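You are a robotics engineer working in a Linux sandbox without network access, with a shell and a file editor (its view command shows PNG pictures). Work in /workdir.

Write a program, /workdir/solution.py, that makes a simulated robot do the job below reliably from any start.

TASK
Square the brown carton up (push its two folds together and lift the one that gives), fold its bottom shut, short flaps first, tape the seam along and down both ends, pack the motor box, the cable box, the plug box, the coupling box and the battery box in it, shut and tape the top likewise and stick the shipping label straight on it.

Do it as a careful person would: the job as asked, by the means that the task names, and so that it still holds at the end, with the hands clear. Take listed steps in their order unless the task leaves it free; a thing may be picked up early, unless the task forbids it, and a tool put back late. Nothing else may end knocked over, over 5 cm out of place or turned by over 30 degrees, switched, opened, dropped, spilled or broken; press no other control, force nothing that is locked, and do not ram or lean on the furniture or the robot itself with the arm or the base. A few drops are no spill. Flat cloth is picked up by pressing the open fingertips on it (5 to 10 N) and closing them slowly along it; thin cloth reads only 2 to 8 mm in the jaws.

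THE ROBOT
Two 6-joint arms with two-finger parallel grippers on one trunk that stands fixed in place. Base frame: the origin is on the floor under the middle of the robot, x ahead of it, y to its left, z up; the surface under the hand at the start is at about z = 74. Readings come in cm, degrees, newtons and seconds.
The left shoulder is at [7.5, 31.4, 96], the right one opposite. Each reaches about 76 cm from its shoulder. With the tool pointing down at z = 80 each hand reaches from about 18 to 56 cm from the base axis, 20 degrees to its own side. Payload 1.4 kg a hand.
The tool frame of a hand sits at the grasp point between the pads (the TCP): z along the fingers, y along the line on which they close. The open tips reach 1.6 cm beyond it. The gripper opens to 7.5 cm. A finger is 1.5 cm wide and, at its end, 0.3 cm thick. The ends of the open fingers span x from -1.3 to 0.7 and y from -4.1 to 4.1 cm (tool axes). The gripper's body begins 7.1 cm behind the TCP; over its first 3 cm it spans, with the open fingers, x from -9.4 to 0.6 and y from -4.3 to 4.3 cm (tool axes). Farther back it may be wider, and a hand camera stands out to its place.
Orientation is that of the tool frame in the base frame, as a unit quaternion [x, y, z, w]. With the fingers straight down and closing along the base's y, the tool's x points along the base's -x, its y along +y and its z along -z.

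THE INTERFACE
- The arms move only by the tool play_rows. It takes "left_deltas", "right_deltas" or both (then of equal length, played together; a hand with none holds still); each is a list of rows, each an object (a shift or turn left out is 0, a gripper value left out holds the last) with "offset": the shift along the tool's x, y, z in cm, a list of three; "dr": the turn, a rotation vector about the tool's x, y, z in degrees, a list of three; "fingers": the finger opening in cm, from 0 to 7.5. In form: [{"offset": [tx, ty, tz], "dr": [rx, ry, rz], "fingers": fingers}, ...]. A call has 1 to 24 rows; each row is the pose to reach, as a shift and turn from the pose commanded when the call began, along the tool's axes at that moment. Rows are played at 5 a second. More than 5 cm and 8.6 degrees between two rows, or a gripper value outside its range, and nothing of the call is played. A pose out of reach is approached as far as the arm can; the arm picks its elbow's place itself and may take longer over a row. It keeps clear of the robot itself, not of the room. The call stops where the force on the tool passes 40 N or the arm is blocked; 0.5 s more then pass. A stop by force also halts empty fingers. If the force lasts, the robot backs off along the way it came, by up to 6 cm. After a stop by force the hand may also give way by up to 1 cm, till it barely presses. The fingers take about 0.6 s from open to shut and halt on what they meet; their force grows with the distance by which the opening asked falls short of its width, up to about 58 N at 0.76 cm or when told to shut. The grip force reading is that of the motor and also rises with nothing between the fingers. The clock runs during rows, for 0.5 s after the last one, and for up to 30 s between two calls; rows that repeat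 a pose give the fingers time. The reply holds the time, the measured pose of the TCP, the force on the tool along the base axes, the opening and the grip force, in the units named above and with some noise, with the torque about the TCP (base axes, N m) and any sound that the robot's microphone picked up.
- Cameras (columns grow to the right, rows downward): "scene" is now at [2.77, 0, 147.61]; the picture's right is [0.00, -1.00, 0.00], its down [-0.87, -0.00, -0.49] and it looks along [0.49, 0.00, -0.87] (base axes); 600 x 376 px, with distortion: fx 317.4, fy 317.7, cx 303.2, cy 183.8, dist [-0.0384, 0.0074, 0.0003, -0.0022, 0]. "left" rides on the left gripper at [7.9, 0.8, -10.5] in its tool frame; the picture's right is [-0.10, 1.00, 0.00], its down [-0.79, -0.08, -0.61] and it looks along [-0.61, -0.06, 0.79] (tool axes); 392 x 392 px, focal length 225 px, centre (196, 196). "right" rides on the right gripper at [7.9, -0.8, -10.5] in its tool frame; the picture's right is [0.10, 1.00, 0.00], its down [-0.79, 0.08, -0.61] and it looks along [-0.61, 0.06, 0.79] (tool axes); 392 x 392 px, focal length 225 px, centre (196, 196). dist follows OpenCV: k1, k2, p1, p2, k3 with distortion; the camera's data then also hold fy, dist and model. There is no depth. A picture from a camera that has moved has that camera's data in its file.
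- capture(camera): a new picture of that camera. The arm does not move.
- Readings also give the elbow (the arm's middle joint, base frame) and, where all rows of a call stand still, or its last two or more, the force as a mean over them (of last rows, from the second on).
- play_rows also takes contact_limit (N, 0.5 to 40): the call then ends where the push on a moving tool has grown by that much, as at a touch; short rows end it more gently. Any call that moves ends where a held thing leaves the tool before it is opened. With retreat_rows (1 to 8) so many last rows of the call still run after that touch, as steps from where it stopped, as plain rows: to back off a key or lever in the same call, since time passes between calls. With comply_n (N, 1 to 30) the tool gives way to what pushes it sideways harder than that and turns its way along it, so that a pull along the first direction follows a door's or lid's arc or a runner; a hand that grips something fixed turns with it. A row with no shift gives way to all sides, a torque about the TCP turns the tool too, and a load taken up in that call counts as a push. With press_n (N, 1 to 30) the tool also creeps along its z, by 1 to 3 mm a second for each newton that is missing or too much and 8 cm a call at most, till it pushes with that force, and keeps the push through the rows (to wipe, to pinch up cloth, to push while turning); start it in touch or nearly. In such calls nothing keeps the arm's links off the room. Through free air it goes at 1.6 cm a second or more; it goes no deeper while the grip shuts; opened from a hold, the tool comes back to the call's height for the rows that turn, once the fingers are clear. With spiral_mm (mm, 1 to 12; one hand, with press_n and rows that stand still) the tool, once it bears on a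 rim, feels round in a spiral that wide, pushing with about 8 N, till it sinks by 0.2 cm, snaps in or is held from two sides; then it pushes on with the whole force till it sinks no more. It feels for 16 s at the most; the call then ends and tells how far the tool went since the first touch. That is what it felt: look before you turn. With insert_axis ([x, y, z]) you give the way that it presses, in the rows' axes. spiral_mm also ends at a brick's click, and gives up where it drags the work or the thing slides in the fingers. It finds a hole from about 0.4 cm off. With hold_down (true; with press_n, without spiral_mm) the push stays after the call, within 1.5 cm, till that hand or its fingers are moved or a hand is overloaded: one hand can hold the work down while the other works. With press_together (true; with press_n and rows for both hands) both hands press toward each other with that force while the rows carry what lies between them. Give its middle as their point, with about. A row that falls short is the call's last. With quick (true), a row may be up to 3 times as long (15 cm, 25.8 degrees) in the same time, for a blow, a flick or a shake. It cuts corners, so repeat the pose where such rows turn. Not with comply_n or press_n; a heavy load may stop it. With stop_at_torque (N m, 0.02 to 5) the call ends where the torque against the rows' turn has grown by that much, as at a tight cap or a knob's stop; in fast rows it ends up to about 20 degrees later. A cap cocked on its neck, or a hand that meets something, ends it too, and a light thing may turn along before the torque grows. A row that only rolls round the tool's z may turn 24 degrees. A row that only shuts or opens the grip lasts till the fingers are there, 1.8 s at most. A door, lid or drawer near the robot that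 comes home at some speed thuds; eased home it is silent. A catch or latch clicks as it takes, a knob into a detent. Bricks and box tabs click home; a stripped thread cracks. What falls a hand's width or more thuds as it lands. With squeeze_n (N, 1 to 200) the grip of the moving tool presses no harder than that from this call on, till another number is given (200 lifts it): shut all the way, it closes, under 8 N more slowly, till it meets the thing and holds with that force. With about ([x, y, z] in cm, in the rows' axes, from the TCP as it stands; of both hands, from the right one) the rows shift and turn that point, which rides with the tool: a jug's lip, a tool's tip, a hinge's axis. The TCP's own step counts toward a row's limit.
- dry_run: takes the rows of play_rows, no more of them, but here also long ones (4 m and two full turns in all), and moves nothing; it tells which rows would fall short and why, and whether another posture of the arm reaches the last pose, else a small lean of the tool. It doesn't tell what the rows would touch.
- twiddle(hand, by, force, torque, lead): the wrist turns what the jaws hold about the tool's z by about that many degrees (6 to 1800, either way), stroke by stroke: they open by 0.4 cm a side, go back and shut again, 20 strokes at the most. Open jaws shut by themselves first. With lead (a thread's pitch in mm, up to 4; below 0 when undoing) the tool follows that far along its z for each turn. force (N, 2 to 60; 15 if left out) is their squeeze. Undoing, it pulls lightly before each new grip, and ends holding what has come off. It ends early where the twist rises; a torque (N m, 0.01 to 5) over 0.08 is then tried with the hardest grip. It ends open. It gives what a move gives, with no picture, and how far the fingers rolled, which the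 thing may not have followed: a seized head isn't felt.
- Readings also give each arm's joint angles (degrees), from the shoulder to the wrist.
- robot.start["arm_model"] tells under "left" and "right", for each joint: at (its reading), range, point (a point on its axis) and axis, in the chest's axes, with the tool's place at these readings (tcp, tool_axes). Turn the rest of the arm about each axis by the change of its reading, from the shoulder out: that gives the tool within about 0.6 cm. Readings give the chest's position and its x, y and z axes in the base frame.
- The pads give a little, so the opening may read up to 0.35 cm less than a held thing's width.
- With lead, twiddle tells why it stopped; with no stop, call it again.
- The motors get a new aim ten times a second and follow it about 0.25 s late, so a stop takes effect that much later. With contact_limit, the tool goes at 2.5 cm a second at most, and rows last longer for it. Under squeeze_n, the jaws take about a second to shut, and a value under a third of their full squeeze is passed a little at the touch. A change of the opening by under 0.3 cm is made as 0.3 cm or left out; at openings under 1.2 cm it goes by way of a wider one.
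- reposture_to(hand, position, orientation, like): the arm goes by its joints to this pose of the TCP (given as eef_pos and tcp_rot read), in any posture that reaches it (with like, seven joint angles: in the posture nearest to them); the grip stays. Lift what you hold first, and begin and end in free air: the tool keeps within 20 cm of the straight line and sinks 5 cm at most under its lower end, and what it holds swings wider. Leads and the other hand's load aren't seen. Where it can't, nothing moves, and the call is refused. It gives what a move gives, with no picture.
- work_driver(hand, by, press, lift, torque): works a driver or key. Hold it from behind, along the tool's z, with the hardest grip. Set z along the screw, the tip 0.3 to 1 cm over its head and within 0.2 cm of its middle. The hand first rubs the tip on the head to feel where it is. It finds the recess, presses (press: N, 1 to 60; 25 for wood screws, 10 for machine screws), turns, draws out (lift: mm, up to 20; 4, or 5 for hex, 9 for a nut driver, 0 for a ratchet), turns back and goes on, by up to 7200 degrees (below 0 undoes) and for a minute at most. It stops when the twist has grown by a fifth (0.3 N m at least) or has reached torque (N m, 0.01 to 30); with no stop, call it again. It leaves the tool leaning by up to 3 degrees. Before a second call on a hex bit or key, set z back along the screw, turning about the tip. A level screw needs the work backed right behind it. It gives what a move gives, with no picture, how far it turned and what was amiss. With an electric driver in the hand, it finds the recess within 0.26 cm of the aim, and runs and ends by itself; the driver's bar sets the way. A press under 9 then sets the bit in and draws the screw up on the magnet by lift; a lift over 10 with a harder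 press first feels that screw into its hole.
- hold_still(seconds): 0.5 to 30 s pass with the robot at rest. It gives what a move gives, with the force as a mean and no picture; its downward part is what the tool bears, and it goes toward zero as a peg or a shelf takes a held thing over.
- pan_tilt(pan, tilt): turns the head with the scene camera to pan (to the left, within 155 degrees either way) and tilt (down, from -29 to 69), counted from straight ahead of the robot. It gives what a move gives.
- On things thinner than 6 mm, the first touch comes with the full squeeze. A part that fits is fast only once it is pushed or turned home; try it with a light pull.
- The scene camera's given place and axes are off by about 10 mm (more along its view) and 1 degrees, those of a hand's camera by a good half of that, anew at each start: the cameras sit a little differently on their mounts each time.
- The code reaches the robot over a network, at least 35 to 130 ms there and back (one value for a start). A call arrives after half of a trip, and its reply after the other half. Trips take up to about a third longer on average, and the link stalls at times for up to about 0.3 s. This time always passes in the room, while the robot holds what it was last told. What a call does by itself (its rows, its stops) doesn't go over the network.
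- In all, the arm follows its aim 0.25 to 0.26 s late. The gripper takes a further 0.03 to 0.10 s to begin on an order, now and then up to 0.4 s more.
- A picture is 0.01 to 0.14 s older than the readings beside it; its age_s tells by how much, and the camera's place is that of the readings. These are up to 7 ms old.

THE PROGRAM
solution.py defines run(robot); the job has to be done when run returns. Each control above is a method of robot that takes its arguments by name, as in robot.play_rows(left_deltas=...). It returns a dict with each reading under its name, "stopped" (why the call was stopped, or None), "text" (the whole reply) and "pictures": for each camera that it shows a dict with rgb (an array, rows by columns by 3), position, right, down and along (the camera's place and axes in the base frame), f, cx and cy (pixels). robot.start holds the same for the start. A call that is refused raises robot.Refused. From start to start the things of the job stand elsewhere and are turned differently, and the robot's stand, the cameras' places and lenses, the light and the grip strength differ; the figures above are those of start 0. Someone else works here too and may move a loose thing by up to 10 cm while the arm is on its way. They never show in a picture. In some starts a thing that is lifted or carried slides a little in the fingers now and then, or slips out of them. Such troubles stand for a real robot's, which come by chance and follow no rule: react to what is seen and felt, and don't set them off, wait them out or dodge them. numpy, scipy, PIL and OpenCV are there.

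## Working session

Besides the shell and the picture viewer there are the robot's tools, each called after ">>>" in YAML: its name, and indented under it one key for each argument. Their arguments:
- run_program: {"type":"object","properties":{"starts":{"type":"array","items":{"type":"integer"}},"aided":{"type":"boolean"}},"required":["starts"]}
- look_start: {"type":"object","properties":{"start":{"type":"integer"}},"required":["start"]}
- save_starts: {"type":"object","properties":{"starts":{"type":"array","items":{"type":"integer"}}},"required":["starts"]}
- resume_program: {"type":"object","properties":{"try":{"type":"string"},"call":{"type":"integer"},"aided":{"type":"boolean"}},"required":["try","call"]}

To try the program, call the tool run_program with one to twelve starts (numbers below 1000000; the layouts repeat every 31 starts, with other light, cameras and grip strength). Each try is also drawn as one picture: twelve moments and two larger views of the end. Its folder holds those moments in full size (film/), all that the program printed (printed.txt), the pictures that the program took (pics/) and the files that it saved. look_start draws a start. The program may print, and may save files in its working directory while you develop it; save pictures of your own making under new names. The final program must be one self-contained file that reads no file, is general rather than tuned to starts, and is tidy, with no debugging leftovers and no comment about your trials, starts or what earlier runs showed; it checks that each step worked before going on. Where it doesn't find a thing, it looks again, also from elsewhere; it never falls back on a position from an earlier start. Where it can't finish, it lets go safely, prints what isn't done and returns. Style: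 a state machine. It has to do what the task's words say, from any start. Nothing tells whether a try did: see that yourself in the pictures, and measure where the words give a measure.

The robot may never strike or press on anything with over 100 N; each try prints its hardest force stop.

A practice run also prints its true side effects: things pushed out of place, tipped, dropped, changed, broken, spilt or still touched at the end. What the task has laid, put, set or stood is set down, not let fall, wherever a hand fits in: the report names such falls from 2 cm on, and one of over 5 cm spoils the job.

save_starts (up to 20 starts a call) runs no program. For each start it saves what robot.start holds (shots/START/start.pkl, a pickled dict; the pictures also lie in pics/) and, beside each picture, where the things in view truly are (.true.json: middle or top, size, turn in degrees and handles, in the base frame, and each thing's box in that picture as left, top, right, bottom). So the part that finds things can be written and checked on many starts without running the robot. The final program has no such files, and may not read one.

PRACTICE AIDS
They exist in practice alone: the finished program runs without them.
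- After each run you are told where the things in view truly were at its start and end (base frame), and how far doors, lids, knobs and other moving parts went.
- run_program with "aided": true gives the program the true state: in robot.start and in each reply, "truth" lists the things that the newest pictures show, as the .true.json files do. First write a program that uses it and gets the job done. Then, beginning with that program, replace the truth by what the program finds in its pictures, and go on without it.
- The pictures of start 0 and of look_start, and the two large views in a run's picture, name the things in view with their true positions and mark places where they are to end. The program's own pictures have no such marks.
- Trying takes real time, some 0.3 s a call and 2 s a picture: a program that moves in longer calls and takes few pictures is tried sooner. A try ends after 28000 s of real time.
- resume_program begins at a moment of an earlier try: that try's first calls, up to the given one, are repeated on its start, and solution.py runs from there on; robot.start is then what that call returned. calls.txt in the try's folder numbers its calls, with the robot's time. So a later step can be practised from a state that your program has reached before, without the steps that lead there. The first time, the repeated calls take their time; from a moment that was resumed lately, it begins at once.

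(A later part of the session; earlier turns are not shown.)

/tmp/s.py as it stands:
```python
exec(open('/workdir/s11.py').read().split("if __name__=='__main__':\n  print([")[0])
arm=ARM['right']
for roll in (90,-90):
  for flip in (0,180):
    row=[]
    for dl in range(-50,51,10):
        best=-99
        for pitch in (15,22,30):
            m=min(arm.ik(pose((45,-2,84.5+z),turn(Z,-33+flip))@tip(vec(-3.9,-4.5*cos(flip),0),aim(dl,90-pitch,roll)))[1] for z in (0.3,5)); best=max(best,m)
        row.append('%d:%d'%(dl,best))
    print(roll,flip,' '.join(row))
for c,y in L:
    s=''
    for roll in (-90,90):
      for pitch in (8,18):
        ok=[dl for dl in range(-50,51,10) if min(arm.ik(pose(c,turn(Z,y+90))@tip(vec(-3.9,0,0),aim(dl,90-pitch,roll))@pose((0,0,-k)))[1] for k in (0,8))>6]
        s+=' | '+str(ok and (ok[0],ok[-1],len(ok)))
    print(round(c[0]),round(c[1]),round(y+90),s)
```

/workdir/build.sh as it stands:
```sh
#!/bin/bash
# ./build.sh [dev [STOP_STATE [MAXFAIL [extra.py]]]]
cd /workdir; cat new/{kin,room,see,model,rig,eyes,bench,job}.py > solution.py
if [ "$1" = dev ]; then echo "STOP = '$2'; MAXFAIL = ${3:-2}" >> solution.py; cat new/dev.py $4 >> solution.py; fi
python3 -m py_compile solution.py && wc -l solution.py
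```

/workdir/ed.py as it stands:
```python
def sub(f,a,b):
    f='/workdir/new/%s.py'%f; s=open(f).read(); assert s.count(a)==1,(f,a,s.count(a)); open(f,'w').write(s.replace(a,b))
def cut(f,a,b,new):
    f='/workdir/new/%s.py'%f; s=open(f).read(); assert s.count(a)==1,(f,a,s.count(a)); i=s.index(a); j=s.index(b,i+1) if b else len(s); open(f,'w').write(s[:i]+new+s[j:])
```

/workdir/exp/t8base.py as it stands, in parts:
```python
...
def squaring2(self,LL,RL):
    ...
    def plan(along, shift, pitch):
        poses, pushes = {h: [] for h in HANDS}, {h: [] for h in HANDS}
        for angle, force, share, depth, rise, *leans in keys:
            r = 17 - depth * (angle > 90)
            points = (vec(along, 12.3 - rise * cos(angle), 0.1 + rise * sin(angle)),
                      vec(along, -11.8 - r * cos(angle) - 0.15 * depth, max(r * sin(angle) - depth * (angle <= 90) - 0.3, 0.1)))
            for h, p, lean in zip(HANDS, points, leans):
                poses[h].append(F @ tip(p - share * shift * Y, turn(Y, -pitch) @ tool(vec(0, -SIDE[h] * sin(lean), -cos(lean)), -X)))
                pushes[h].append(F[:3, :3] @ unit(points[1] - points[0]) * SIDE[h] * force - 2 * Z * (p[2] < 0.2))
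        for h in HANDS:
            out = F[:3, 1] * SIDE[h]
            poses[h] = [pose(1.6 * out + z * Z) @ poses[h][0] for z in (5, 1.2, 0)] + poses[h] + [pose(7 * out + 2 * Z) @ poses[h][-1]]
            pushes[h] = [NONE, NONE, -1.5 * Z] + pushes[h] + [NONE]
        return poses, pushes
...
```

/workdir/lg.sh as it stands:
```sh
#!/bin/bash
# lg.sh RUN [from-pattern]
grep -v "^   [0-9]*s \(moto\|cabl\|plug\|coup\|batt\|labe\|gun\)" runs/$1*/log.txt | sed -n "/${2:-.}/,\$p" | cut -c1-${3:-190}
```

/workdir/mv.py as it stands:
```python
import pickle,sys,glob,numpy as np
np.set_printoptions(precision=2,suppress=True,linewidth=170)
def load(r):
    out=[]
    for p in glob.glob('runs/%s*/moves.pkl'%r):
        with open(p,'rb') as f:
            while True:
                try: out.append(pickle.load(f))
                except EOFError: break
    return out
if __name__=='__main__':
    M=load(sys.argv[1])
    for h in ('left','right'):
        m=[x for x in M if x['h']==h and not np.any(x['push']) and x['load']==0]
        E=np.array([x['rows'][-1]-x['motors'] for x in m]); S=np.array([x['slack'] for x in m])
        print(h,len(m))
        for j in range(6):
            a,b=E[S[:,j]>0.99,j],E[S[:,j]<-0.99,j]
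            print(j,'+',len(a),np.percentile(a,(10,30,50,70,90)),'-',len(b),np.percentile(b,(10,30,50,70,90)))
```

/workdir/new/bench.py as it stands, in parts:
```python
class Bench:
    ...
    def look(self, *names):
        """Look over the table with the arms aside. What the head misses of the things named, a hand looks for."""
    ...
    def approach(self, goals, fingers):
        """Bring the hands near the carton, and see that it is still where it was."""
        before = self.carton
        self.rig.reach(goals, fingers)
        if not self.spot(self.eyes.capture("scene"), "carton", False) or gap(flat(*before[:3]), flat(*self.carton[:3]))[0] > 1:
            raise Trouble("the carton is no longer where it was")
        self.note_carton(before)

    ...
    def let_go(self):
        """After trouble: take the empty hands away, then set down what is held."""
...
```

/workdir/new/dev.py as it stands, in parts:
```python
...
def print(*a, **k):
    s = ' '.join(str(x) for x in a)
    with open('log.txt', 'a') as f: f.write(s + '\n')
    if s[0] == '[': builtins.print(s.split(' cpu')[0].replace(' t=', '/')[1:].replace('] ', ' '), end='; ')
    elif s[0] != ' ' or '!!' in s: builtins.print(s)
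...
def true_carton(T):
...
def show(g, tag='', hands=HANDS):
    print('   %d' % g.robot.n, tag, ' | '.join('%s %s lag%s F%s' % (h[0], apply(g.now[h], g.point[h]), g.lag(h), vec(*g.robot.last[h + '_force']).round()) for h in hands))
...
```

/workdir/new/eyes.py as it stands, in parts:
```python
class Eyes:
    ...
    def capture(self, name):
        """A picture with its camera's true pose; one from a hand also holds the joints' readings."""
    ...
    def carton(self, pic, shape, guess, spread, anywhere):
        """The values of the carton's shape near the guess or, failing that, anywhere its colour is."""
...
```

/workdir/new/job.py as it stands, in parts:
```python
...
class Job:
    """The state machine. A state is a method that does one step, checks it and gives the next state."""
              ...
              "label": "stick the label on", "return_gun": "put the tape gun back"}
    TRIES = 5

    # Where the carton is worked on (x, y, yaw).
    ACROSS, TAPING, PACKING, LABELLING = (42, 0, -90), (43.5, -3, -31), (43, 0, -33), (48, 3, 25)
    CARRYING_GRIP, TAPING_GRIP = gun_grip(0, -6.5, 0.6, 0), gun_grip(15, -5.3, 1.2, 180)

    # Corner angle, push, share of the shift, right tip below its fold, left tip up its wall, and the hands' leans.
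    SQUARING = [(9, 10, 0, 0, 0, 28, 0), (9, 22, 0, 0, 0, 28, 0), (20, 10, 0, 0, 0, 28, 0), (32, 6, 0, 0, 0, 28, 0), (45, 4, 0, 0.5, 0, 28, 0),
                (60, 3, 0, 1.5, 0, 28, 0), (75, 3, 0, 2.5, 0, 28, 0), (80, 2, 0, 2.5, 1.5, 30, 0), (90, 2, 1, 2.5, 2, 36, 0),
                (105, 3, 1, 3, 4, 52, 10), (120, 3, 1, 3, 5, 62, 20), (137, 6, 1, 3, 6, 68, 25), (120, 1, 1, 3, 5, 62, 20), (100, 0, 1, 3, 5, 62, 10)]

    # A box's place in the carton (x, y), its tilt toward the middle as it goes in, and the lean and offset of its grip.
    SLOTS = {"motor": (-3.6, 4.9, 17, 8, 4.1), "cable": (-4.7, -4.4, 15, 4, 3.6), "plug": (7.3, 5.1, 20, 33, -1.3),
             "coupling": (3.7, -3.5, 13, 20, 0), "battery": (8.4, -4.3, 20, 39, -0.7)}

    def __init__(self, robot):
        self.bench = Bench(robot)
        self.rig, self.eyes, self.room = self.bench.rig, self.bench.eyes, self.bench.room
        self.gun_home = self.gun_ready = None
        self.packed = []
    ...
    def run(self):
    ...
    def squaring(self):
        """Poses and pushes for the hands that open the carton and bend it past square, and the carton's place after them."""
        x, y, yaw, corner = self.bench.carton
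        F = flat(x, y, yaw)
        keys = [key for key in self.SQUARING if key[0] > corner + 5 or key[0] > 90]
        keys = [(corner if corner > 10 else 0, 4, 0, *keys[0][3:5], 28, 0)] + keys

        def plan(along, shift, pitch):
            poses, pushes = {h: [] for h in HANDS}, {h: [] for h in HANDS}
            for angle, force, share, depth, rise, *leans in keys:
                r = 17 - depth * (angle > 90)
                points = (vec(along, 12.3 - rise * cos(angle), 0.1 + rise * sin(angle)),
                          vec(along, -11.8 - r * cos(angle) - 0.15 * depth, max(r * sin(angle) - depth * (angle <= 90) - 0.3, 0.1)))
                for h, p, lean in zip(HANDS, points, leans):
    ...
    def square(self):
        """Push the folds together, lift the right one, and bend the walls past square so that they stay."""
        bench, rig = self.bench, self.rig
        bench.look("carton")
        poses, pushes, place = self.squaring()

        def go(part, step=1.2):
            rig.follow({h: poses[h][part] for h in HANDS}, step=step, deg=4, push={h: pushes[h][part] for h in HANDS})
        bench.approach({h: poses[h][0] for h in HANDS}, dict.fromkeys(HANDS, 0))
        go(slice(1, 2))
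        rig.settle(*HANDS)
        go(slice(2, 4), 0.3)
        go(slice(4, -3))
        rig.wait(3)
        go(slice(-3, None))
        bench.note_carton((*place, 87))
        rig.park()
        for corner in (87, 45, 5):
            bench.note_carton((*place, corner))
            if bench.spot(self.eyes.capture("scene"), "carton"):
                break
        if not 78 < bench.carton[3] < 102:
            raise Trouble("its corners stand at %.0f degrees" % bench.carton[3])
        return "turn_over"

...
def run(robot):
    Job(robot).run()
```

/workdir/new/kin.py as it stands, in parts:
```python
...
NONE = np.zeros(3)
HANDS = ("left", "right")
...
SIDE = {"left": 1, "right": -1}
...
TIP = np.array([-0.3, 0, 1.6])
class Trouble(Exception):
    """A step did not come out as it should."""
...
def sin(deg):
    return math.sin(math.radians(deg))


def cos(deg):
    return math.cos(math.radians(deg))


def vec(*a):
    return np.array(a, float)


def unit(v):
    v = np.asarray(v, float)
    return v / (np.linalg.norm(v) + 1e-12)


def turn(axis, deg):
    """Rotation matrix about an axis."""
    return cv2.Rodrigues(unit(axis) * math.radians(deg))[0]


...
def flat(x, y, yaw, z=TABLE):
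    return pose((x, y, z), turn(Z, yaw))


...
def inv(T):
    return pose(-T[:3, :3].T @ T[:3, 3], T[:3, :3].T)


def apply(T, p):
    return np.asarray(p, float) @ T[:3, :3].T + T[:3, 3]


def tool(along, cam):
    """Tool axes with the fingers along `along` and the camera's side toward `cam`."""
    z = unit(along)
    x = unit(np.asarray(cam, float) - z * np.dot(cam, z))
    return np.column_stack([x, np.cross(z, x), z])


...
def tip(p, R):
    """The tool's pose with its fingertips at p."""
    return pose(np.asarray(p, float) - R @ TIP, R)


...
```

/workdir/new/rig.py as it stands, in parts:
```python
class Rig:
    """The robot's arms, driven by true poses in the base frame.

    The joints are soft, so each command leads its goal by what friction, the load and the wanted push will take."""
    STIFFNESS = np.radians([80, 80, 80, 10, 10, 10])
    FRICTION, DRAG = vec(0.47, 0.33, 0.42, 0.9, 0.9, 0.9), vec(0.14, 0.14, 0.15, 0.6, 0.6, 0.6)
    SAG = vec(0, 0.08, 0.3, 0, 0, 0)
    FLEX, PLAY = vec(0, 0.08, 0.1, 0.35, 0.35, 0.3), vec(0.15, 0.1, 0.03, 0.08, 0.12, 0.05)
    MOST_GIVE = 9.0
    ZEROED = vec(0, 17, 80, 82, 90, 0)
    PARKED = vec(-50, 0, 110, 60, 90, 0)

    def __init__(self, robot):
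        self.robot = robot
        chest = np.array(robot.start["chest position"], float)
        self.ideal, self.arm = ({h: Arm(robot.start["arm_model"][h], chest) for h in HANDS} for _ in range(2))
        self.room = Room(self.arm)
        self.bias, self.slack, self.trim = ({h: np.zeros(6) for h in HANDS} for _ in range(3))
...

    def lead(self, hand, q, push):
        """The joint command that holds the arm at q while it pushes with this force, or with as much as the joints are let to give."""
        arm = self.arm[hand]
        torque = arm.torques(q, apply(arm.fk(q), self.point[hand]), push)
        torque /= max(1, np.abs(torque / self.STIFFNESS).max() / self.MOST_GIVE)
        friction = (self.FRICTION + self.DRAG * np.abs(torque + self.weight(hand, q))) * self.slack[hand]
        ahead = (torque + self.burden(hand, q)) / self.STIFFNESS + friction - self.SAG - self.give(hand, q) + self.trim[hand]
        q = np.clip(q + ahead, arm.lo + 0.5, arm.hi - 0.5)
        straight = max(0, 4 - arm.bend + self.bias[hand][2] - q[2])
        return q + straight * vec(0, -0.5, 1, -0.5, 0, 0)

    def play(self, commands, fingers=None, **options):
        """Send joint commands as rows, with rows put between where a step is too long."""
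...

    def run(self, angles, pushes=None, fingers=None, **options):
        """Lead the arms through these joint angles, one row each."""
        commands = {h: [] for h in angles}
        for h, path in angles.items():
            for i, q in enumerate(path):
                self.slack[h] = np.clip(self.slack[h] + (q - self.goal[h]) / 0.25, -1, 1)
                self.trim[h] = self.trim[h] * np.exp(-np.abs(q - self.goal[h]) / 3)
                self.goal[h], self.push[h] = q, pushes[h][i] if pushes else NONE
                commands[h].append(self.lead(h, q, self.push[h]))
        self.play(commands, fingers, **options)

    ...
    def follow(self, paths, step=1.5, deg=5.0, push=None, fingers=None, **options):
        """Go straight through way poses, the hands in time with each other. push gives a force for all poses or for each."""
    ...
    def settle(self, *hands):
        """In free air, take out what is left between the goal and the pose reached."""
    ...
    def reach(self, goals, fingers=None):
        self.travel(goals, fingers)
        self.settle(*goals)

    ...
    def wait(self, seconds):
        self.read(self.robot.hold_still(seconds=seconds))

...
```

```bash
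cd /workdir; cat > exp/t9.py <<'E'
def square(self):
    bench, rig = self.bench, self.rig
    bench.look("carton")
    poses, pushes, place = self.squaring()
    def go(part, step=1.2):
        rig.follow({h: poses[h][part] for h in HANDS}, step=step, deg=4, push={h: pushes[h][part] for h in HANDS})
    bench.approach({h: poses[h][0] for h in HANDS}, dict.fromkeys(HANDS, 0))
    print('  ',[(inv(flat(*bench.carton[:3]))@poses[h][3])[:3,2].round(2)*100 for h in HANDS])
    go(slice(1, 2)); rig.settle(*HANDS); go(slice(2, 4), 0.3); show(rig,'in')
    for i in range(4,10):
        go(slice(i,i+1)); self.eyes.capture('left'); T=rig.robot.truth; F,th=true_carton(T)
        show(rig,'k%d th%.0f'%(i,th))
    return 'done'
Job.square=square
E
./build.sh dev none 1 exp/t9.py
```

```text
1998 solution.py
```

>>> resume_program:
  try: "095_start31"
  call: 181
  aided: true

```text
start 31: the program ran to its end; ended at 300 s after 22 calls; force stops 0; side effects: pk carton right is still touched; pk carton back is still touched; pk carton left is still touched; picture: runs/101_start31/film.png
truly, at the start (base frame, cm): brown carton middle [35.4, 5.1, 74.2], turned -76.0 degrees; motor box middle [27.3, 29.6, 76.1], turned 139.0 degrees; brown carton inside top [31.1, 4.0, 82.8], turned -76.0 degrees; cable box middle [40.1, 25.1, 75.8], turned -92.0 degrees; plug box middle [61.6, 6.8, 75.6], turned 144.0 degrees; coupling box middle [52.8, 30.6, 76.0], turned -119.0 degrees; battery box middle [55.6, 18.6, 75.3], turned 78.0 degrees; brown carton back bottom flap middle [30.5, -13.7, 75.2], turned to 0.0 degrees (shut 90.0, open 0.0); brown carton back wall middle [39.6, -11.4, 75.2], turned to 178.0 degrees (shut 90.0, open 0.0); brown carton left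 wall middle [34.5, 8.5, 74.9], turned to 2.0 degrees (shut 90.0, open 0.0); brown carton left top flap middle [43.3, 10.7, 74.9], turned to 0.0 degrees (shut 90.0, open 0.0); brown carton front bottom flap middle [26.3, 2.8, 74.2], turned to 0.0 degrees (shut 90.0, open 0.0); brown carton left bottom flap middle [25.8, 6.3, 74.9], turned to 0.0 degrees (shut 90.0, open 0.0); brown carton front top flap middle [44.5, 7.4, 74.2], turned to 0.0 degrees (shut 90.0, open 0.0); brown carton back top flap middle [48.7, -9.0, 75.2], turned to 0.0 degrees (shut 90.0, open 0.0); red tape gun middle [50.1, -42.4, 76.9], turned 32.0 degrees
truly, at the end (base frame, cm): brown carton middle [35.1, 6.3, 78.3], turned -76.0 degrees; motor box middle [32.1, 37.6, 76.1], turned -163.0 degrees; brown carton inside top [30.1, 8.1, 86.5], turned -76.0 degrees; cable box middle [48.9, 42.5, 75.8], turned 166.0 degrees; plug box middle [33.3, 48.9, 75.6], turned -177.0 degrees; coupling box middle [52.8, 30.6, 76.0], turned -119.0 degrees; battery box middle [41.3, 28.8, 75.3], turned 89.0 degrees; shipping label middle [74.9, -43.0, 81.5], turned -65.0 degrees; brown carton left wall middle [34.3, 9.7, 77.8], turned to 2.1 degrees (shut 90.0, open 0.0); brown carton right wall middle [39.7, -12.3, 85.8], turned to 2.1 degrees (shut 90.0, open 0.0); brown carton left bottom flap middle [25.5, 7.5, 77.8], turned to 0.0 degrees (shut 90.0, open 0.0); brown carton back wall middle [38.9, -8.9, 85.2], turned to 178.0 degrees (shut 90.0, open 0.0); brown carton right bottom flap middle [31.0, -14.5, 85.8], turned to -0.0 degrees (shut 90.0, open 0.0); brown carton left top flap middle [43.0, 11.8, 77.8], turned to 0.0 degrees (shut 90.0, open 0.0); brown carton front bottom flap middle [26.0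, 4.0, 78.3], turned to 0.0 degrees (shut 90.0, open 0.0); brown carton back bottom flap middle [29.8, -11.1, 85.2], turned to 0.0 degrees (shut 90.0, open 0.0)
truly, parts that move: brown carton back bottom flap turns from 90 (shut) to 0 (open) degrees: 0 at the start, 0 to 0 on the way, 0 at the end; brown carton back wall turns from 90 (shut) to 0 (open) degrees: 178 at the start, 178 to 178 on the way, 178 at the end; brown carton left wall turns from 90 (shut) to 0 (open) degrees: 2 at the start, 2 to 2.1 on the way, 2.1 at the end; brown carton left top flap turns from 90 (shut) to 0 (open) degrees: 0 at the start, 0 to 0 on the way, 0 at the end; brown carton front bottom flap turns from 90 (shut) to 0 (open) degrees: 0 at the start, 0 to 0 on the way, 0 at the end; brown carton left bottom flap turns from 90 (shut) to 0 (open) degrees: 0 at the start, 0 to 0 on the way, 0 at the end; brown carton front top flap turns from 90 (shut) to 0 (open) degrees: 0 at the start, 0 to 0 on the way, 0 at the end; brown carton back top flap turns from 90 (shut) to 0 (open) degrees: 0 at the start, 0 to 0 on the way, 0 at the end
182/278 square; The carton is packed, taped and labelled.
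```

```bash
cd /workdir; ./lg.sh 101
```

```text
[182 t=278] square cpu1
   183s carton [35  5 15  1]  q0.99
   [array([  0., -47., -88.]), array([   0.,    0., -100.])]
   191 in l [31.8 16.9 74.1] lag[-0.  -0.1 -0. ] F[-6.  8.  8.] | r [ 42.2 -22.9  73.7] lag[ 0.1 -0.1 -0.4] F[ 5. -5.  0.]
   193 k4 th2 l [31.9 16.9 74.1] lag[ 0.1 -0.2 -0. ] F[-9. 13.  5.] | r [ 42.  -22.7  76.2] lag[-0.1 -0.1 -0.2] F[  3. -11.  -3.]
   195 k5 th2 l [31.9 16.8 74.1] lag[ 0.1 -0.2  0. ] F[-7. 14.  6.] | r [ 42.  -22.7  76.2] lag[-0.1 -0.1 -0.1] F[  2. -11.  -4.]
   197 k6 th2 l [31.9 16.8 74.1] lag[ 0.1 -0.2  0. ] F[-4. 11.  4.] | r [ 42.  -22.4  79.5] lag[ 0.1 -0.6 -0. ] F[  2. -11.  -2.]
   199 k7 th2 l [31.9 16.9 74.1] lag[ 0.1 -0.1 -0. ] F[-4.  9.  4.] | r [ 42.  -21.7  82.8] lag[ 0.5 -1.5  0.1] F[  2. -10.  -2.]
   201 k8 th2 l [31.9 17.  74. ] lag[ 0.  -0.  -0.1] F[-3.  6.  5.] | r [ 41.9 -20.8  85.8] lag[ 0.9 -2.8  0.6] F[  4. -10.   0.]
   203 k9 th2 l [31.8 17.2 73.9] lag[ 0.   0.2 -0.2] F[-2.  6.  6.] | r [ 41.5 -19.8  88. ] lag[ 1.4 -5.1  1.1] F[  4. -15.   1.]
The carton is packed, taped and labelled.
```

```bash
cd /workdir; cat > exp/t8.py <<'E'
def square(self):
    bench, rig = self.bench, self.rig
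    Rig.MOST_GIVE=30
    for mode, LL, RL, lift, pl, pr in CONF:
      try:
        bench.look("carton"); F=flat(*bench.carton[:3]); lean={'left':LL,'right':RL}; pitch={'left':pl,'right':pr}
        def P(h,y,z): return F@tip((0,y,z),turn(Y,-pitch[h])@tool(vec(0,-SIDE[h]*sin(lean[h]),-cos(lean[h])),-X))
        def go(l,r,f=0,dl=0,dr=0,step=0.4,fl=None): rig.follow({'left':[P('left',*l)],'right':[P('right',*r)]},step=step,push={'left':-(f if fl is None else fl)*F[:3,1]-dl*Z,'right':f*unit(F[:3,:3]@vec(0,41,-r[1]))-dr*Z})
        rig.reach({'left':P('left',13.6,4),'right':P('right',-30.2,4)},dict.fromkeys(HANDS,0))
        go((13.6,1.2),(-30.2,1.2),step=1); rig.settle(*HANDS); go((13.6,0.1),(-30.2,0.1),0,1.5,1.5)
        go((12.3,0),(-28.8,0),4,2,1.5)
        R=(12.3-math.sqrt(41.1**2-lift**2),lift); go((12.3,0),R,6,3,0,step=1)
        for f in (8,10,12,14,16,18,20,22,24,26):
            if mode=='still' and f>12: rig.follow({'left':[P('left',12.3-(f-12)*0.55,0)]},push={'left':-f*F[:3,1]-2*Z})
            else: go((12.3,0),R,f,2 if mode=='still' else 0.6*f,0)
            self.eyes.capture('left'); _,th=true_carton(rig.robot.truth)
            msg='%s L%d R%d lift%.1f p%d %d f%.0f th%.1f lead %.1f %.1f'%(mode,LL,RL,lift,pl,pr,f,th,*[np.abs(rig.sent[h]-rig.motors[h]).max() for h in HANDS])
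            if th>3: break
        show(rig,msg)
        if mode=='still': rig.follow({'left':[P('left',12.3,0)]},push={'left':-12*F[:3,1]-2*Z})
        go((12.3,0),R,5,2,0);go((12.3,0),(-28.8,0.3),4,1,0,step=1); go((13.6,1),(-30.2,1)); go((13.6,6),(-30.2,6),step=1.5)
        lean['right']=30
        rig.follow({'right':[P('right',-20,7),P('right',-20,1.8),P('right',-20,1.2),P('right',-20,6)]},push={'right':[NONE,NONE,-6*Z,NONE]})
      except Trouble as e:
        show(rig,msg+' TROUBLE'); bench.let_go()
    return 'done'
Job.square=square
CONF=[('both',28,0,2,30,20),('both',28,0,8,30,20),('both',28,15,8,30,20),('both',40,30,2,30,20),('both',40,30,8,30,20),('still',48,0,2,30,20)]
E
./build.sh dev none 1 exp/t8.py
```

```text
2012 solution.py
```

>>> resume_program:
  try: "095_start38"
  call: 134
  aided: true

```text
start 38: the program ran to its end; ended at 423 s after 195 calls; force stops 0; side effects: none; picture: runs/102_start38/film.png
truly, at the start (base frame, cm): brown carton middle [49.9, 11.3, 74.2], turned -105.0 degrees; motor box middle [30.9, 48.3, 76.1], turned 88.0 degrees; brown carton inside top [45.6, 12.5, 82.8], turned -105.0 degrees; cable box middle [42.6, 48.2, 75.8], turned -124.0 degrees; plug box middle [70.8, 36.2, 75.6], turned 92.0 degrees; coupling box middle [72.4, 18.5, 76.0], turned 102.0 degrees; battery box middle [64.1, 27.1, 75.3], turned 130.0 degrees; shipping label middle [71.2, -26.2, 81.5], turned -102.0 degrees; brown carton back bottom flap middle [36.5, -2.7, 75.2], turned to 0.0 degrees (shut 90.0, open 0.0); brown carton back wall middle [45.6, -5.1, 75.2], turned to 178.0 degrees (shut 90.0, open 0.0); brown carton front bottom flap middle [40.8, 13.7, 74.2], turned to 0.0 degrees (shut 90.0, open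 0.0); brown carton left bottom flap middle [42.1, 17.0, 74.9], turned to 0.0 degrees (shut 90.0, open 0.0); brown carton back top flap middle [54.6, -7.5, 75.2], turned to 0.0 degrees (shut 90.0, open 0.0); brown carton left wall middle [50.8, 14.7, 74.9], turned to 2.0 degrees (shut 90.0, open 0.0); brown carton front top flap middle [59.0, 9.0, 74.2], turned to 0.0 degrees (shut 90.0, open 0.0); brown carton left top flap middle [59.5, 12.5, 74.9], turned to 0.0 degrees (shut 90.0, open 0.0)
truly, at the end (base frame, cm): brown carton middle [46.9, 2.6, 74.2], turned -103.0 degrees; motor box middle [30.9, 48.3, 76.1], turned 88.0 degrees; brown carton inside top [42.5, 3.6, 82.8], turned -103.0 degrees; cable box middle [42.6, 48.2, 75.8], turned -124.0 degrees; plug box middle [58.2, 35.3, 75.6], turned 92.0 degrees; coupling box middle [33.7, 63.8, 76.0], turned 142.0 degrees; battery box middle [56.9, 50.0, 75.3], turned 113.0 degrees; shipping label middle [71.2, -26.2, 81.5], turned -102.0 degrees; brown carton back wall middle [43.0, -14.0, 75.2], turned to 178.0 degrees (shut 90.0, open 0.0); brown carton back bottom flap middle [33.8, -11.8, 75.1], turned to 0.3 degrees (shut 90.0, open 0.0); brown carton left wall middle [47.6, 6.0, 74.9], turned to 2.0 degrees (shut 90.0, open 0.0); brown carton back top flap middle [52.1, -16.1, 75.1], turned to 0.4 degrees (shut 90.0, open 0.0); brown carton left bottom flap middle [38.9, 8.0, 74.8], turned to 0.3 degrees (shut 90.0, open 0.0); brown carton left top flap middle [56.4, 4.0, 74.8], turned to 0.3 degrees (shut 90.0, open 0.0); brown carton front bottom flap middle [37.7, 4.7, 74.2], turned to 0.1 degrees (shut 90.0, open 0.0); brown carton front top flap middle [56.0, 0.4, 74.2], turned to 0.0 degrees (shut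 90.0, open 0.0)
truly, parts that move: brown carton back bottom flap turns from 90 (shut) to 0 (open) degrees: 0 at the start, 0 to 0.4 on the way, 0.3 at the end; brown carton back wall turns from 90 (shut) to 0 (open) degrees: 178 at the start, 170.9 to 178 on the way, 178 at the end; brown carton front bottom flap turns from 90 (shut) to 0 (open) degrees: 0 at the start, 0 to 0.1 on the way, 0.1 at the end; brown carton left bottom flap turns from 90 (shut) to 0 (open) degrees: 0 at the start, 0 to 0.3 on the way, 0.3 at the end; brown carton back top flap turns from 90 (shut) to 0 (open) degrees: 0 at the start, 0 to 0.5 on the way, 0.4 at the end; brown carton left wall turns from 90 (shut) to 0 (open) degrees: 2 at the start, 2 to 9.1 on the way, 2 at the end; brown carton front top flap turns from 90 (shut) to 0 (open) degrees: 0 at the start, 0 to 0.1 on the way, 0 at the end; brown carton left top flap turns from 90 (shut) to 0 (open) degrees: 0 at the start, 0 to 0.3 on the way, 0.3 at the end
135/216 square;    !! call 154 stopped: stopped in row 1 (right hand): the arm was blocked (hand on something outside); the commanded pose is now the measured one
   !! call 189 stopped: stopped in row 1 (right hand): the arm was blocked (hand on something outside); the commanded pose is now the measured one
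The carton is packed, taped and labelled.
```

```bash
cd /workdir; ./lg.sh 102 . 230
```

```text
[135 t=216] square cpu1
   136s carton [ 49  11 -15   1]  q0.98
   !! call 154 stopped: stopped in row 1 (right hand): the arm was blocked (hand on something outside); the commanded pose is now the measured one
   154 both L28 R0 lift2.0 p30 20 f18 th2.0 lead 8.9 14.1 TROUBLE l [52.2 23.3 74. ] lag[0. 0. 0.] F[ 1.  1. -0.] | r [ 41.1 -16.   76.1] lag[0. 0. 0.] F[ 0. -2. -0.]
   162s carton [ 49  11 -17   1]  q0.98
   !! call 189 stopped: stopped in row 1 (right hand): the arm was blocked (hand on something outside); the commanded pose is now the measured one
   189 both L28 R0 lift8.0 p30 20 f24 th2.0 lead 12.5 18.6 TROUBLE l [52.3 22.8 74. ] lag[0. 0. 0.] F[2. 2. 2.] | r [ 40.4 -15.3  82.2] lag[0. 0. 0.] F[ 2. -0. -0.]
   197s carton [ 49  10 -18   1]  q0.98
   228 both L28 R15 lift8.0 p30 20 f26 th2.0 lead 13.1 17.0 l [51.2 21.4 73.5] lag[-1.1 -0.8 -0.5] F[ 4. 26. 16.] | r [ 39.3 -14.8  82.4] lag[-0.5  1.3  0.4] F[ -7. -25.   1.]
   235s carton [ 49  11 -18   1]  q0.99
   264 both L40 R30 lift2.0 p30 20 f24 th8.6 lead 10.3 14.2 l [51.9 21.6 73.6] lag[-0.7 -0.8 -0.4] F[ 5. 25. 12.] | r [ 39.6 -15.5  76.3] lag[-0.1  1.1  0.3] F[ -8. -23.  -2.]
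   271s carton [ 49  11 -19   1]  q0.99
   300 both L40 R30 lift8.0 p30 20 f26 th2.0 lead 4.2 1.4 l [46.1 15.  73.9] lag[-6.8 -7.5 -0.1] F[ 4.  8. 11.] | r [41.  -6.7 87.7] lag[1.2 9.  5.7] F[ 0. -1. -4.]
   307s carton [ 45   3 -12   0]  q0.98
   323 still L48 R0 lift2.0 p30 20 f16 th8.9 lead 8.6 11.5 l [48.7 12.8 74.4] lag[1.2 0.4 0.4] F[ 9. 18. -1.] | r [ 38.1 -25.9  75.9] lag[-1.4 -0.2 -0.1] F[ -4. -14.  -4.]
The carton is packed, taped and labelled.
```

```bash
cd /workdir; python3 - <<'E'
from mv import *
np.set_printoptions(precision=1,suppress=True,linewidth=200)
for m in load('102_start38'):
    if m['h']=='right' and (148<=m['n']<=154 or 180<=m['n']<=189 or 220<=m['n']<=228 or 258<=m['n']<=264 or 316<=m['n']<=326): print(m['n'],m['h'],len(m['rows']),'lead',m['rows'][-1]-m['motors'],'q',m['motors'],'F',m['F'])
E
grep -n "154\|189" runs/102_start38/calls.txt | head; grep -rn "blocked" runs/0[0-9]*/printed.txt | cut -c1-170 | tail -12
```

```text
148 right 1 lead [  3.5  -2.7  -3.5 -10.9  -9.2   4.1] q [ 22.8  34.  108.8  20.4 101.2  35.4] F [-4.4, -15.1, -4.7]
150 right 1 lead [  4.   -2.9  -3.9 -12.5 -10.6   4.6] q [ 22.8  34.  108.8  20.4 101.1  35.4] F [-3.9, -17.1, -3.5]
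152 right 1 lead [  4.5  -3.   -4.2 -14.1 -12.1   5. ] q [ 22.9  33.9 108.7  20.5 101.   35.5] F [-5.0, -18.2, -3.2]
181 right 1 lead [  4.1  -1.8  -3.5 -13.5 -11.5   4.9] q [ 24.1  25.5 106.1  31.5 101.7  38.4] F [-4.6, -15.4, -1.5]
183 right 1 lead [  4.5  -1.7  -3.8 -15.2 -12.8   5.3] q [ 24.2  25.4 106.1  31.6 101.6  38.5] F [-4.9, -18.8, -1.1]
185 right 1 lead [  4.9  -1.8  -4.1 -16.9 -14.2   5.8] q [ 24.4  25.4 106.1  31.7 101.5  38.5] F [-4.8, -19.5, -0.5]
187 right 1 lead [  5.3  -1.7  -4.4 -18.6 -15.6   6.2] q [ 24.5  25.3 106.   31.9 101.4  38.6] F [-8.1, -23.3, 0.0]
221 right 1 lead [  4.3  -1.2  -3.5 -12.5 -12.    5. ] q [ 18.6  17.2 120.5  16.2  88.3  33.8] F [-5.0, -18.3, -0.4]
223 right 1 lead [  4.7  -1.3  -3.8 -13.9 -13.3   5.4] q [ 18.7  17.2 120.5  16.3  88.2  33.8] F [-7.9, -20.8, -0.3]
225 right 1 lead [  5.1  -1.3  -4.1 -15.4 -14.6   5.8] q [ 18.8  17.2 120.5  16.5  88.1  33.9] F [-6.1, -23.0, -0.6]
227 right 1 lead [  5.3  -1.3  -4.4 -17.  -15.9   6.3] q [ 19.1  17.2 120.5  16.8  88.   33.9] F [-6.9, -25.2, 1.1]
259 right 1 lead [  4.5  -2.5  -3.6 -10.  -11.6   4.6] q [ 10.7  26.9 132.3 -11.7  72.   28.4] F [-6.8, -18.7, -4.2]
261 right 1 lead [  5.   -2.7  -4.  -11.1 -12.8   5.1] q [ 10.8  26.9 132.3 -11.6  71.9  28.4] F [-8.1, -20.5, -4.1]
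263 right 1 lead [  5.1  -2.7  -4.3 -12.3 -14.2   5.4] q [ 11.2  26.8 132.3 -11.4  72.   28.5] F [-8.0, -23.0, -2.4]
316 right 1 lead [ 2.7 -1.6 -2.1 -4.  -7.   2.9] q [  9.3  25.9 123.4  11.1  95.9  19.7] F [-3.8, -10.9, -3.6]
318 right 1 lead [ 3.1 -1.7 -2.4 -4.9 -8.6  3.5] q [  9.4  25.9 123.4  11.2  95.8  19.7] F [-2.6, -11.7, -3.2]
325 right 3 lead [ 0.7 -1.4 -1.4 -3.7 -5.1  1.8] q [  9.8  25.9 123.3  13.   98.5  19.5] F [-0.6, -4.1, -2.8]
326 right 2 lead [ 0.5  0.6  0.2 -3.9 -4.3  1.2] q [  9.4  29.4 124.5   7.4  98.4  19.5] F [-0.2, -3.2, 2.4]
96:96 154.2 s play_rows
118:118 189.6 s play_rows
154:154 232.7 s play_rows
189:189 266.1 s play_rows
runs/052_start48/printed.txt:27:   ! stopped in row 1 (left hand): the arm was blocked (hand on something outside); the commanded pose is now the measured one ['left hand
runs/080_start35/printed.txt:2:170/263 clear; 186/291 clear; 206/318 clear; 228/351 clear; 231/356 square; 249/394 turn_over; 261/421 bottom_short; 271/444 bottom_long; 3
runs/080_start35/printed.txt:3:Could not fold the top's long flaps: a move was cut short (stopped in row 3 (right hand): the arm was blocked (hand on something outside); 
runs/084_start33/printed.txt:1:   !! call 18 stopped: stopped in row 1 (right hand): the arm was blocked (hand on something outside); the commanded pose is now the measur
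runs/084_start33/printed.txt:3:   !! call 30 stopped: stopped in row 1 (right hand): the arm was blocked (hand on something outside); the commanded pose is now the measur
runs/084_start33/printed.txt:5:   !! call 54 stopped: stopped in row 1 (left hand): the arm was blocked (hand on something outside); the commanded pose is now the measure
runs/095_start31/printed.txt:1:1/2 calibrate; 58/107 survey; 62/111 stage_gun; 84/142 clear; 103/168 clear; 126/200 clear; 152/234 clear; 178/272 clear; 181/277 square; 1
runs/095_start31/printed.txt:2:Could not fold the bottom's short flaps: a move was cut short (stopped in row 3 (left hand): the arm was blocked (forearm on something outs
```

```bash
cd /workdir; python3 - <<'E'
from ed import *
cut('job','    SQUARING = [','    # A box\'s place in the carton','''    SQUARING = [(7, 9, 0, 0, 0, 46, 0), (9, 20, 0, 0, 0, 46, 0), (17, 20, 0, 0, 0, 46, 0), (22, 9, 0, 0, 0, 46, 0), (32, 6, 0, 0, 0, 46, 0),
                (45, 4, 0, 0.5, 0, 46, 0), (60, 3, 0, 1.5, 0, 44, 0), (75, 3, 0, 2.5, 0, 40, 0), (80, 2, 0, 2.5, 1.5, 38, 0), (90, 2, 1, 2.5, 2, 40, 0),
                (105, 3, 1, 3, 4, 52, 10), (120, 3, 1, 3, 5, 62, 20), (137, 6, 1, 3, 6, 68, 25), (120, 1, 1, 3, 5, 62, 20), (100, 0, 1, 3, 5, 62, 10)]

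''')
sub('job','*keys[0][3:5], 28, 0)] + keys','*keys[0][3:5], 46, 0)] + keys')
sub('job','''SIDE[h] * force - 2 * Z * (p[2] < 0.2))''','''SIDE[h] * force - (2 + 0.4 * force * (h == "left")) * Z * (p[2] < 0.2))''')
cut('job','        def go(part, step=1.2):\n            rig.follow({h: poses','        rig.wait(3)\n        go(slice(-3','''        def go(part, step=1.2):
            """Gives the distance between the fingertips."""
            rig.follow({h: poses[h][part] for h in HANDS}, step=step, deg=4, push={h: pushes[h][part] for h in HANDS}, most_give=22)
            return np.linalg.norm(apply(rig.now["left"], TIP) - apply(rig.now["right"], TIP))
        bench.approach({h: poses[h][0] for h in HANDS}, dict.fromkeys(HANDS, 0))
        go(slice(1, 2))
        rig.settle(*HANDS)
        span = go(slice(2, 4), 0.3)
        if bench.carton[3] < 10:
            if span - go(slice(4, 10), 0.7) < 1.3:
                go(slice(4, 1, -1))
                raise Trouble("its folds do not give")
            go(slice(10, -3))
        else:
            go(slice(4, -3))
''')
sub('rig','    MOST_GIVE = 9.0\n','')
sub('rig','def lead(self, hand, q, push):','def lead(self, hand, q, push, most_give=9.0):')
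sub('rig','.max() / self.MOST_GIVE)','.max() / most_give)')
sub('rig','def run(self, angles, pushes=None, fingers=None, **options):','def run(self, angles, pushes=None, fingers=None, most_give=9.0):')
sub('rig','''self.lead(h, q, self.push[h]))
        self.play(commands, fingers, **options)''','''self.lead(h, q, self.push[h], most_give))
        self.play(commands, fingers)''')
E
grep -n "most_give\|\*\*options" new/*.py | cut -c1-170; cat > exp/t9.py <<'E'
_follow=Rig.follow
def follow(g,paths,**k):
    _follow(g,paths,**k)
    if k.get('most_give')==22:
        g.robot.capture(camera='left'); show(g,'th%.0f span %.1f'%(true_carton(g.robot.truth)[1],np.linalg.norm(apply(g.now["left"], TIP) - apply(g.now["right"], TIP))))
Rig.follow=follow
E
./build.sh dev bottom_short 1 exp/t9.py; ls runs/095_start31/film
```

```text
new/job.py:310:            rig.follow({h: poses[h][part] for h in HANDS}, step=step, deg=4, push={h: pushes[h][part] for h in HANDS}, most_give=22)
new/rig.py:76:    def lead(self, hand, q, push, most_give=9.0):
new/rig.py:80:        torque /= max(1, np.abs(torque / self.STIFFNESS).max() / most_give)
new/rig.py:87:    def play(self, commands, fingers=None, **options):
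new/rig.py:104:                reply = self.read(self.robot.play_rows(**deltas, **options))
new/rig.py:117:    def run(self, angles, pushes=None, fingers=None, most_give=9.0):
new/rig.py:125:                commands[h].append(self.lead(h, q, self.push[h], most_give))
new/rig.py:134:    def follow(self, paths, step=1.5, deg=5.0, push=None, fingers=None, **options):
new/rig.py:146:        self.run(angles, pushes, fingers, **options)
new/rig.py:219:    def grip(self, hand, opening, rows=3, **options):
new/rig.py:221:        self.play({hand: [self.sent[hand] + 0.02] * rows}, {hand: opening}, **options)
1997 solution.py
00_0s.png
01_35s.png
02_86s.png
03_111s.png
04_142s.png
05_203s.png
06_275s.png
07_339s.png
08_368s.png
09_427s.png
10_480s.png
11_510s.png
```

>>> resume_program:
  try: "095_start38"
  call: 134
  aided: true

```text
start 38: the program ran to its end; ended at 287 s after 41 calls; force stops 0; side effects: none; picture: runs/103_start38/film.png
truly, at the start (base frame, cm): brown carton middle [49.9, 11.3, 74.2], turned -105.0 degrees; motor box middle [30.9, 48.3, 76.1], turned 88.0 degrees; brown carton inside top [45.6, 12.5, 82.8], turned -105.0 degrees; cable box middle [42.6, 48.2, 75.8], turned -124.0 degrees; plug box middle [70.8, 36.2, 75.6], turned 92.0 degrees; coupling box middle [72.4, 18.5, 76.0], turned 102.0 degrees; battery box middle [64.1, 27.1, 75.3], turned 130.0 degrees; shipping label middle [71.2, -26.2, 81.5], turned -102.0 degrees; brown carton back bottom flap middle [36.5, -2.7, 75.2], turned to 0.0 degrees (shut 90.0, open 0.0); brown carton back wall middle [45.6, -5.1, 75.2], turned to 178.0 degrees (shut 90.0, open 0.0); brown carton front bottom flap middle [40.8, 13.7, 74.2], turned to 0.0 degrees (shut 90.0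, open 0.0); brown carton left bottom flap middle [42.1, 17.0, 74.9], turned to 0.0 degrees (shut 90.0, open 0.0); brown carton back top flap middle [54.6, -7.5, 75.2], turned to 0.0 degrees (shut 90.0, open 0.0); brown carton left wall middle [50.8, 14.7, 74.9], turned to 2.0 degrees (shut 90.0, open 0.0); brown carton front top flap middle [59.0, 9.0, 74.2], turned to 0.0 degrees (shut 90.0, open 0.0); brown carton left top flap middle [59.5, 12.5, 74.9], turned to 0.0 degrees (shut 90.0, open 0.0)
truly, at the end (base frame, cm): brown carton middle [33.4, 1.0, 87.6], turned -89.0 degrees; motor box middle [30.9, 48.3, 76.1], turned 88.0 degrees; brown carton inside top [42.0, 1.1, 92.1], turned -89.0 degrees; cable box middle [42.6, 48.2, 75.8], turned -124.0 degrees; plug box middle [58.2, 35.3, 75.6], turned 92.0 degrees; coupling box middle [33.7, 63.8, 76.0], turned 142.0 degrees; battery box middle [56.9, 50.0, 75.3], turned 113.0 degrees; shipping label middle [71.2, -26.2, 81.5], turned -102.0 degrees; red tape gun middle [37.5, -39.4, 76.9], turned 45.0 degrees; brown carton left bottom flap middle [41.8, 12.3, 96.6], turned to 0.0 degrees (shut 90.0, open 0.0); brown carton left wall middle [41.8, 12.3, 87.6], turned to 83.3 degrees (shut 90.0, open 0.0); brown carton right bottom flap middle [42.2, -12.0, 96.6], turned to -0.2 degrees (shut 90.0, open 0.0); brown carton right wall middle [42.3, -12.0, 87.6], turned to 83.3 degrees (shut 90.0, open 0.0)
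truly, parts that move: brown carton back bottom flap turns from 90 (shut) to 0 (open) degrees: 0 at the start, 0 to 0 on the way, 0 at the end; brown carton back wall turns from 90 (shut) to 0 (open) degrees: 178 at the start, 45 to 178 on the way, 96.7 at the end; brown carton front bottom flap turns from 90 (shut) to 0 (open) degrees: 0 at the start, 0 to 2.5 on the way, 1.1 at the end; brown carton left bottom flap turns from 90 (shut) to 0 (open) degrees: 0 at the start, 0 to 0 on the way, 0 at the end; brown carton back top flap turns from 90 (shut) to 0 (open) degrees: 0 at the start, 0 to 0 on the way, 0 at the end; brown carton left wall turns from 90 (shut) to 0 (open) degrees: 2 at the start, 2 to 135 on the way, 83.3 at the end; brown carton front top flap turns from 90 (shut) to 0 (open) degrees: 0 at the start, 0 to 0.2 on the way, 0.2 at the end; brown carton left top flap turns from 90 (shut) to 0 (open) degrees: 0 at the start, 0 to 0 on the way, 0 at the end
135/216 square; 160/258 turn_over; 175/287 bottom_short;
```

>>> resume_program:
  try: "095_start31"
  call: 181
  aided: true

```text
start 31: the program ran to its end; ended at 305 s after 20 calls; force stops 1, the hardest at 40 N; side effects: none; picture: runs/104_start31/film.png
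truly, at the start (base frame, cm): brown carton middle [35.4, 5.1, 74.2], turned -76.0 degrees; motor box middle [27.3, 29.6, 76.1], turned 139.0 degrees; brown carton inside top [31.1, 4.0, 82.8], turned -76.0 degrees; cable box middle [40.1, 25.1, 75.8], turned -92.0 degrees; plug box middle [61.6, 6.8, 75.6], turned 144.0 degrees; coupling box middle [52.8, 30.6, 76.0], turned -119.0 degrees; battery box middle [55.6, 18.6, 75.3], turned 78.0 degrees; brown carton back bottom flap middle [30.5, -13.7, 75.2], turned to 0.0 degrees (shut 90.0, open 0.0); brown carton back wall middle [39.6, -11.4, 75.2], turned to 178.0 degrees (shut 90.0, open 0.0); brown carton left wall middle [34.5, 8.5, 74.9], turned to 2.0 degrees (shut 90.0, open 0.0); brown carton left top flap middle [43.3, 10.7, 74.9], turned to 0.0 degrees (shut 90.0, open 0.0); brown carton front bottom flap middle [26.3, 2.8, 74.2], turned to 0.0 degrees (shut 90.0, open 0.0); brown carton left bottom flap middle [25.8, 6.3, 74.9], turned to 0.0 degrees (shut 90.0, open 0.0); brown carton front top flap middle [44.5, 7.4, 74.2], turned to 0.0 degrees (shut 90.0, open 0.0); brown carton back top flap middle [48.7, -9.0, 75.2], turned to 0.0 degrees (shut 90.0, open 0.0); red tape gun middle [50.1, -42.4, 76.9], turned 32.0 degrees
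truly, at the end (base frame, cm): brown carton middle [35.0, 6.9, 74.2], turned -76.0 degrees; motor box middle [32.1, 37.6, 76.1], turned -163.0 degrees; brown carton inside top [30.6, 5.8, 82.8], turned -76.0 degrees; cable box middle [48.9, 42.5, 75.8], turned 166.0 degrees; plug box middle [33.3, 48.9, 75.6], turned -177.0 degrees; coupling box middle [52.8, 30.6, 76.0], turned -119.0 degrees; battery box middle [41.3, 28.8, 75.3], turned 89.0 degrees; shipping label middle [74.9, -43.0, 81.5], turned -65.0 degrees; red tape gun middle [38.0, -45.4, 76.9], turned 35.0 degrees; brown carton back bottom flap middle [30.0, -11.8, 75.2], turned to 0.0 degrees (shut 90.0, open 0.0)
truly, parts that move: brown carton back bottom flap turns from 90 (shut) to 0 (open) degrees: 0 at the start, 0 to 0 on the way, 0 at the end; brown carton back wall turns from 90 (shut) to 0 (open) degrees: 178 at the start, 178 to 178 on the way, 178 at the end; brown carton left wall turns from 90 (shut) to 0 (open) degrees: 2 at the start, 2 to 2 on the way, 2 at the end; brown carton left top flap turns from 90 (shut) to 0 (open) degrees: 0 at the start, 0 to 0 on the way, 0 at the end; brown carton front bottom flap turns from 90 (shut) to 0 (open) degrees: 0 at the start, 0 to 0 on the way, 0 at the end; brown carton left bottom flap turns from 90 (shut) to 0 (open) degrees: 0 at the start, 0 to 0 on the way, 0 at the end; brown carton front top flap turns from 90 (shut) to 0 (open) degrees: 0 at the start, 0 to 0 on the way, 0 at the end; brown carton back top flap turns from 90 (shut) to 0 (open) degrees: 0 at the start, 0 to 0 on the way, 0 at the end
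182/278 square;    !! call 193 stopped: stopped in row 9 (left hand): the force on the tool passed its limit at 40 N (the readings are from after the stop); the commanded pose is now the measured one
Could not square the carton up: a move was cut short (stopped in row 9 (left hand): the force on the tool passed its limit at 40 N (the readings are from after the stop); the commanded pose is now the measured one).
201/304 square;
```

```bash
cd /workdir; ./lg.sh 103 . 230;  ./lg.sh 104 . 230
```

```text
[135 t=216] square cpu1
   136s carton [ 49  11 -15   1]  q0.98
   143 th2 span 44.6 l [50.  25.3 75.4] lag[ 0.  -0.2  0.1] F[0. 1. 2.] | r [ 38.3 -17.7  75.2] lag[-0.2 -0.4 -0.1] F[0. 1. 3.]
   148 th2 span 40.8 l [49.5 24.6 74. ] lag[-0.1  0.7 -0.1] F[ 8. 10.  2.] | r [ 39.5 -15.   74.2] lag[0.5 0.8 0.1] F[-6. -5.  2.]
   151 th42 span 38.3 l [50.1 24.2 74. ] lag[ 0.6  0.3 -0.1] F[ 1.  4. -0.] | r [ 40.1 -11.1  85.1] lag[-0.1  0.  -0.2] F[-7. -9. -1.]
   154 th135 span 18.9 l [48.2 18.4 78.7] lag[ 0.1 -0.1  0.5] F[-8.  0.  0.] | r [43.   1.2 84.8] lag[-0.3  0.8  1.5] F[-3. -9.  9.]
   157 th87 span 38.1 l [49.2 22.  81.1] lag[0.2 0.2 0.1] F[-10.  -5.   3.] | r [ 39.6 -13.9  89.4] lag[ 0.1 -0.  -0.1] F[6. 4. 0.]
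   159s carton [ 46   0 -17  89]  q0.63
[160 t=258] turn_over cpu3
   161s carton [ 46   0 -17  89]  q0.63
   174s carton [ 42   0 -89  96   2   0   5   3] e[-0.3  0.  -0.1] -0 tilt0 th83  q0.79
[175 t=287] bottom_short cpu5
[182 t=278] square cpu1
   183s carton [35  5 15  1]  q0.99
   189 th2 span 44.5 l [31.3 18.5 75.3] lag[-0.2 -0.1 -0. ] F[-0.  2.  3.] | r [ 42.6 -24.5  75.3] lag[ 0.1 -0.2 -0. ] F[1. 1. 2.]
   !! call 193 stopped: stopped in row 9 (left hand): the force on the tool passed its limit at 40 N (the readings are from after the stop); the commanded pose is now the measured one
Could not square the carton up: a move was cut short (stopped in row 9 (left hand): the force on the tool passed its limit at 40 N (the readings are from after the stop); the commanded pose is now the measured one).
[201 t=304] square cpu3
```

```bash
cd /workdir; python3 - <<'E'
from ed import *
sub('job','''SIDE[h] * force - (2 + 0.4 * force * (h == "left")) * Z * (p[2] < 0.2))''','''SIDE[h] * force - 2 * Z * (p[2] < 0.2))''')
E
cat > exp/t9b.py <<'E'
_follow=Rig.follow
def follow(g,paths,**k):
    if k.get('most_give')==22 and k['step']==0.7:
        for i in range(len(paths['left'])):
            _follow(g,{h:paths[h][i:i+1] for h in HANDS},**dict(k,push={h:k['push'][h][i:i+1] for h in HANDS}))
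            g.robot.capture(camera='left'); show(g,'th%.0f lead %s'%(true_carton(g.robot.truth)[1],[(g.sent[h]-g.motors[h]).round() for h in HANDS]))
    else: _follow(g,paths,**k)
Rig.follow=follow
E
./build.sh dev bottom_short 1 exp/t9b.py
```

```text
1999 solution.py
```

>>> resume_program:
  try: "095_start31"
  call: 181
  aided: true

```text
start 31: the program ran to its end; ended at 343 s after 41 calls; force stops 0; side effects: none; picture: runs/105_start31/film.png
truly, at the start (base frame, cm): brown carton middle [35.4, 5.1, 74.2], turned -76.0 degrees; motor box middle [27.3, 29.6, 76.1], turned 139.0 degrees; brown carton inside top [31.1, 4.0, 82.8], turned -76.0 degrees; cable box middle [40.1, 25.1, 75.8], turned -92.0 degrees; plug box middle [61.6, 6.8, 75.6], turned 144.0 degrees; coupling box middle [52.8, 30.6, 76.0], turned -119.0 degrees; battery box middle [55.6, 18.6, 75.3], turned 78.0 degrees; brown carton back bottom flap middle [30.5, -13.7, 75.2], turned to 0.0 degrees (shut 90.0, open 0.0); brown carton back wall middle [39.6, -11.4, 75.2], turned to 178.0 degrees (shut 90.0, open 0.0); brown carton left wall middle [34.5, 8.5, 74.9], turned to 2.0 degrees (shut 90.0, open 0.0); brown carton left top flap middle [43.3, 10.7, 74.9], turned to 0.0 degrees (shut 90.0, open 0.0); brown carton front bottom flap middle [26.3, 2.8, 74.2], turned to 0.0 degrees (shut 90.0, open 0.0); brown carton left bottom flap middle [25.8, 6.3, 74.9], turned to 0.0 degrees (shut 90.0, open 0.0); brown carton front top flap middle [44.5, 7.4, 74.2], turned to 0.0 degrees (shut 90.0, open 0.0); brown carton back top flap middle [48.7, -9.0, 75.2], turned to 0.0 degrees (shut 90.0, open 0.0); red tape gun middle [50.1, -42.4, 76.9], turned 32.0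 degrees
truly, at the end (base frame, cm): brown carton middle [36.5, -5.2, 87.6], turned -43.0 degrees; motor box middle [32.1, 37.6, 76.1], turned -163.0 degrees; brown carton inside top [42.4, 1.1, 92.1], turned -43.0 degrees; cable box middle [48.9, 42.5, 75.8], turned 166.0 degrees; plug box middle [33.3, 48.9, 75.6], turned -177.0 degrees; coupling box middle [52.8, 30.6, 76.0], turned -119.0 degrees; battery box middle [41.3, 28.8, 75.3], turned 89.0 degrees; shipping label middle [74.9, -43.0, 81.5], turned -65.0 degrees; red tape gun middle [38.0, -45.4, 76.9], turned 35.0 degrees
truly, parts that move: brown carton back bottom flap turns from 90 (shut) to 0 (open) degrees: 0 at the start, 0 to 0.1 on the way, 0.1 at the end; brown carton back wall turns from 90 (shut) to 0 (open) degrees: 178 at the start, 45 to 178 on the way, 112.9 at the end; brown carton left wall turns from 90 (shut) to 0 (open) degrees: 2 at the start, 2 to 135 on the way, 67.1 at the end; brown carton left top flap turns from 90 (shut) to 0 (open) degrees: 0 at the start, 0 to 0 on the way, 0 at the end; brown carton front bottom flap turns from 90 (shut) to 0 (open) degrees: 0 at the start, 0 to 0.3 on the way, 0.2 at the end; brown carton left bottom flap turns from 90 (shut) to 0 (open) degrees: 0 at the start, 0 to 0 on the way, 0 at the end; brown carton front top flap turns from 90 (shut) to 0 (open) degrees: 0 at the start, 0 to 0.2 on the way, 0.1 at the end; brown carton back top flap turns from 90 (shut) to 0 (open) degrees: 0 at the start, 0 to 0.1 on the way, 0.1 at the end
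182/278 square; 208/317 turn_over; 222/343 bottom_short;
```

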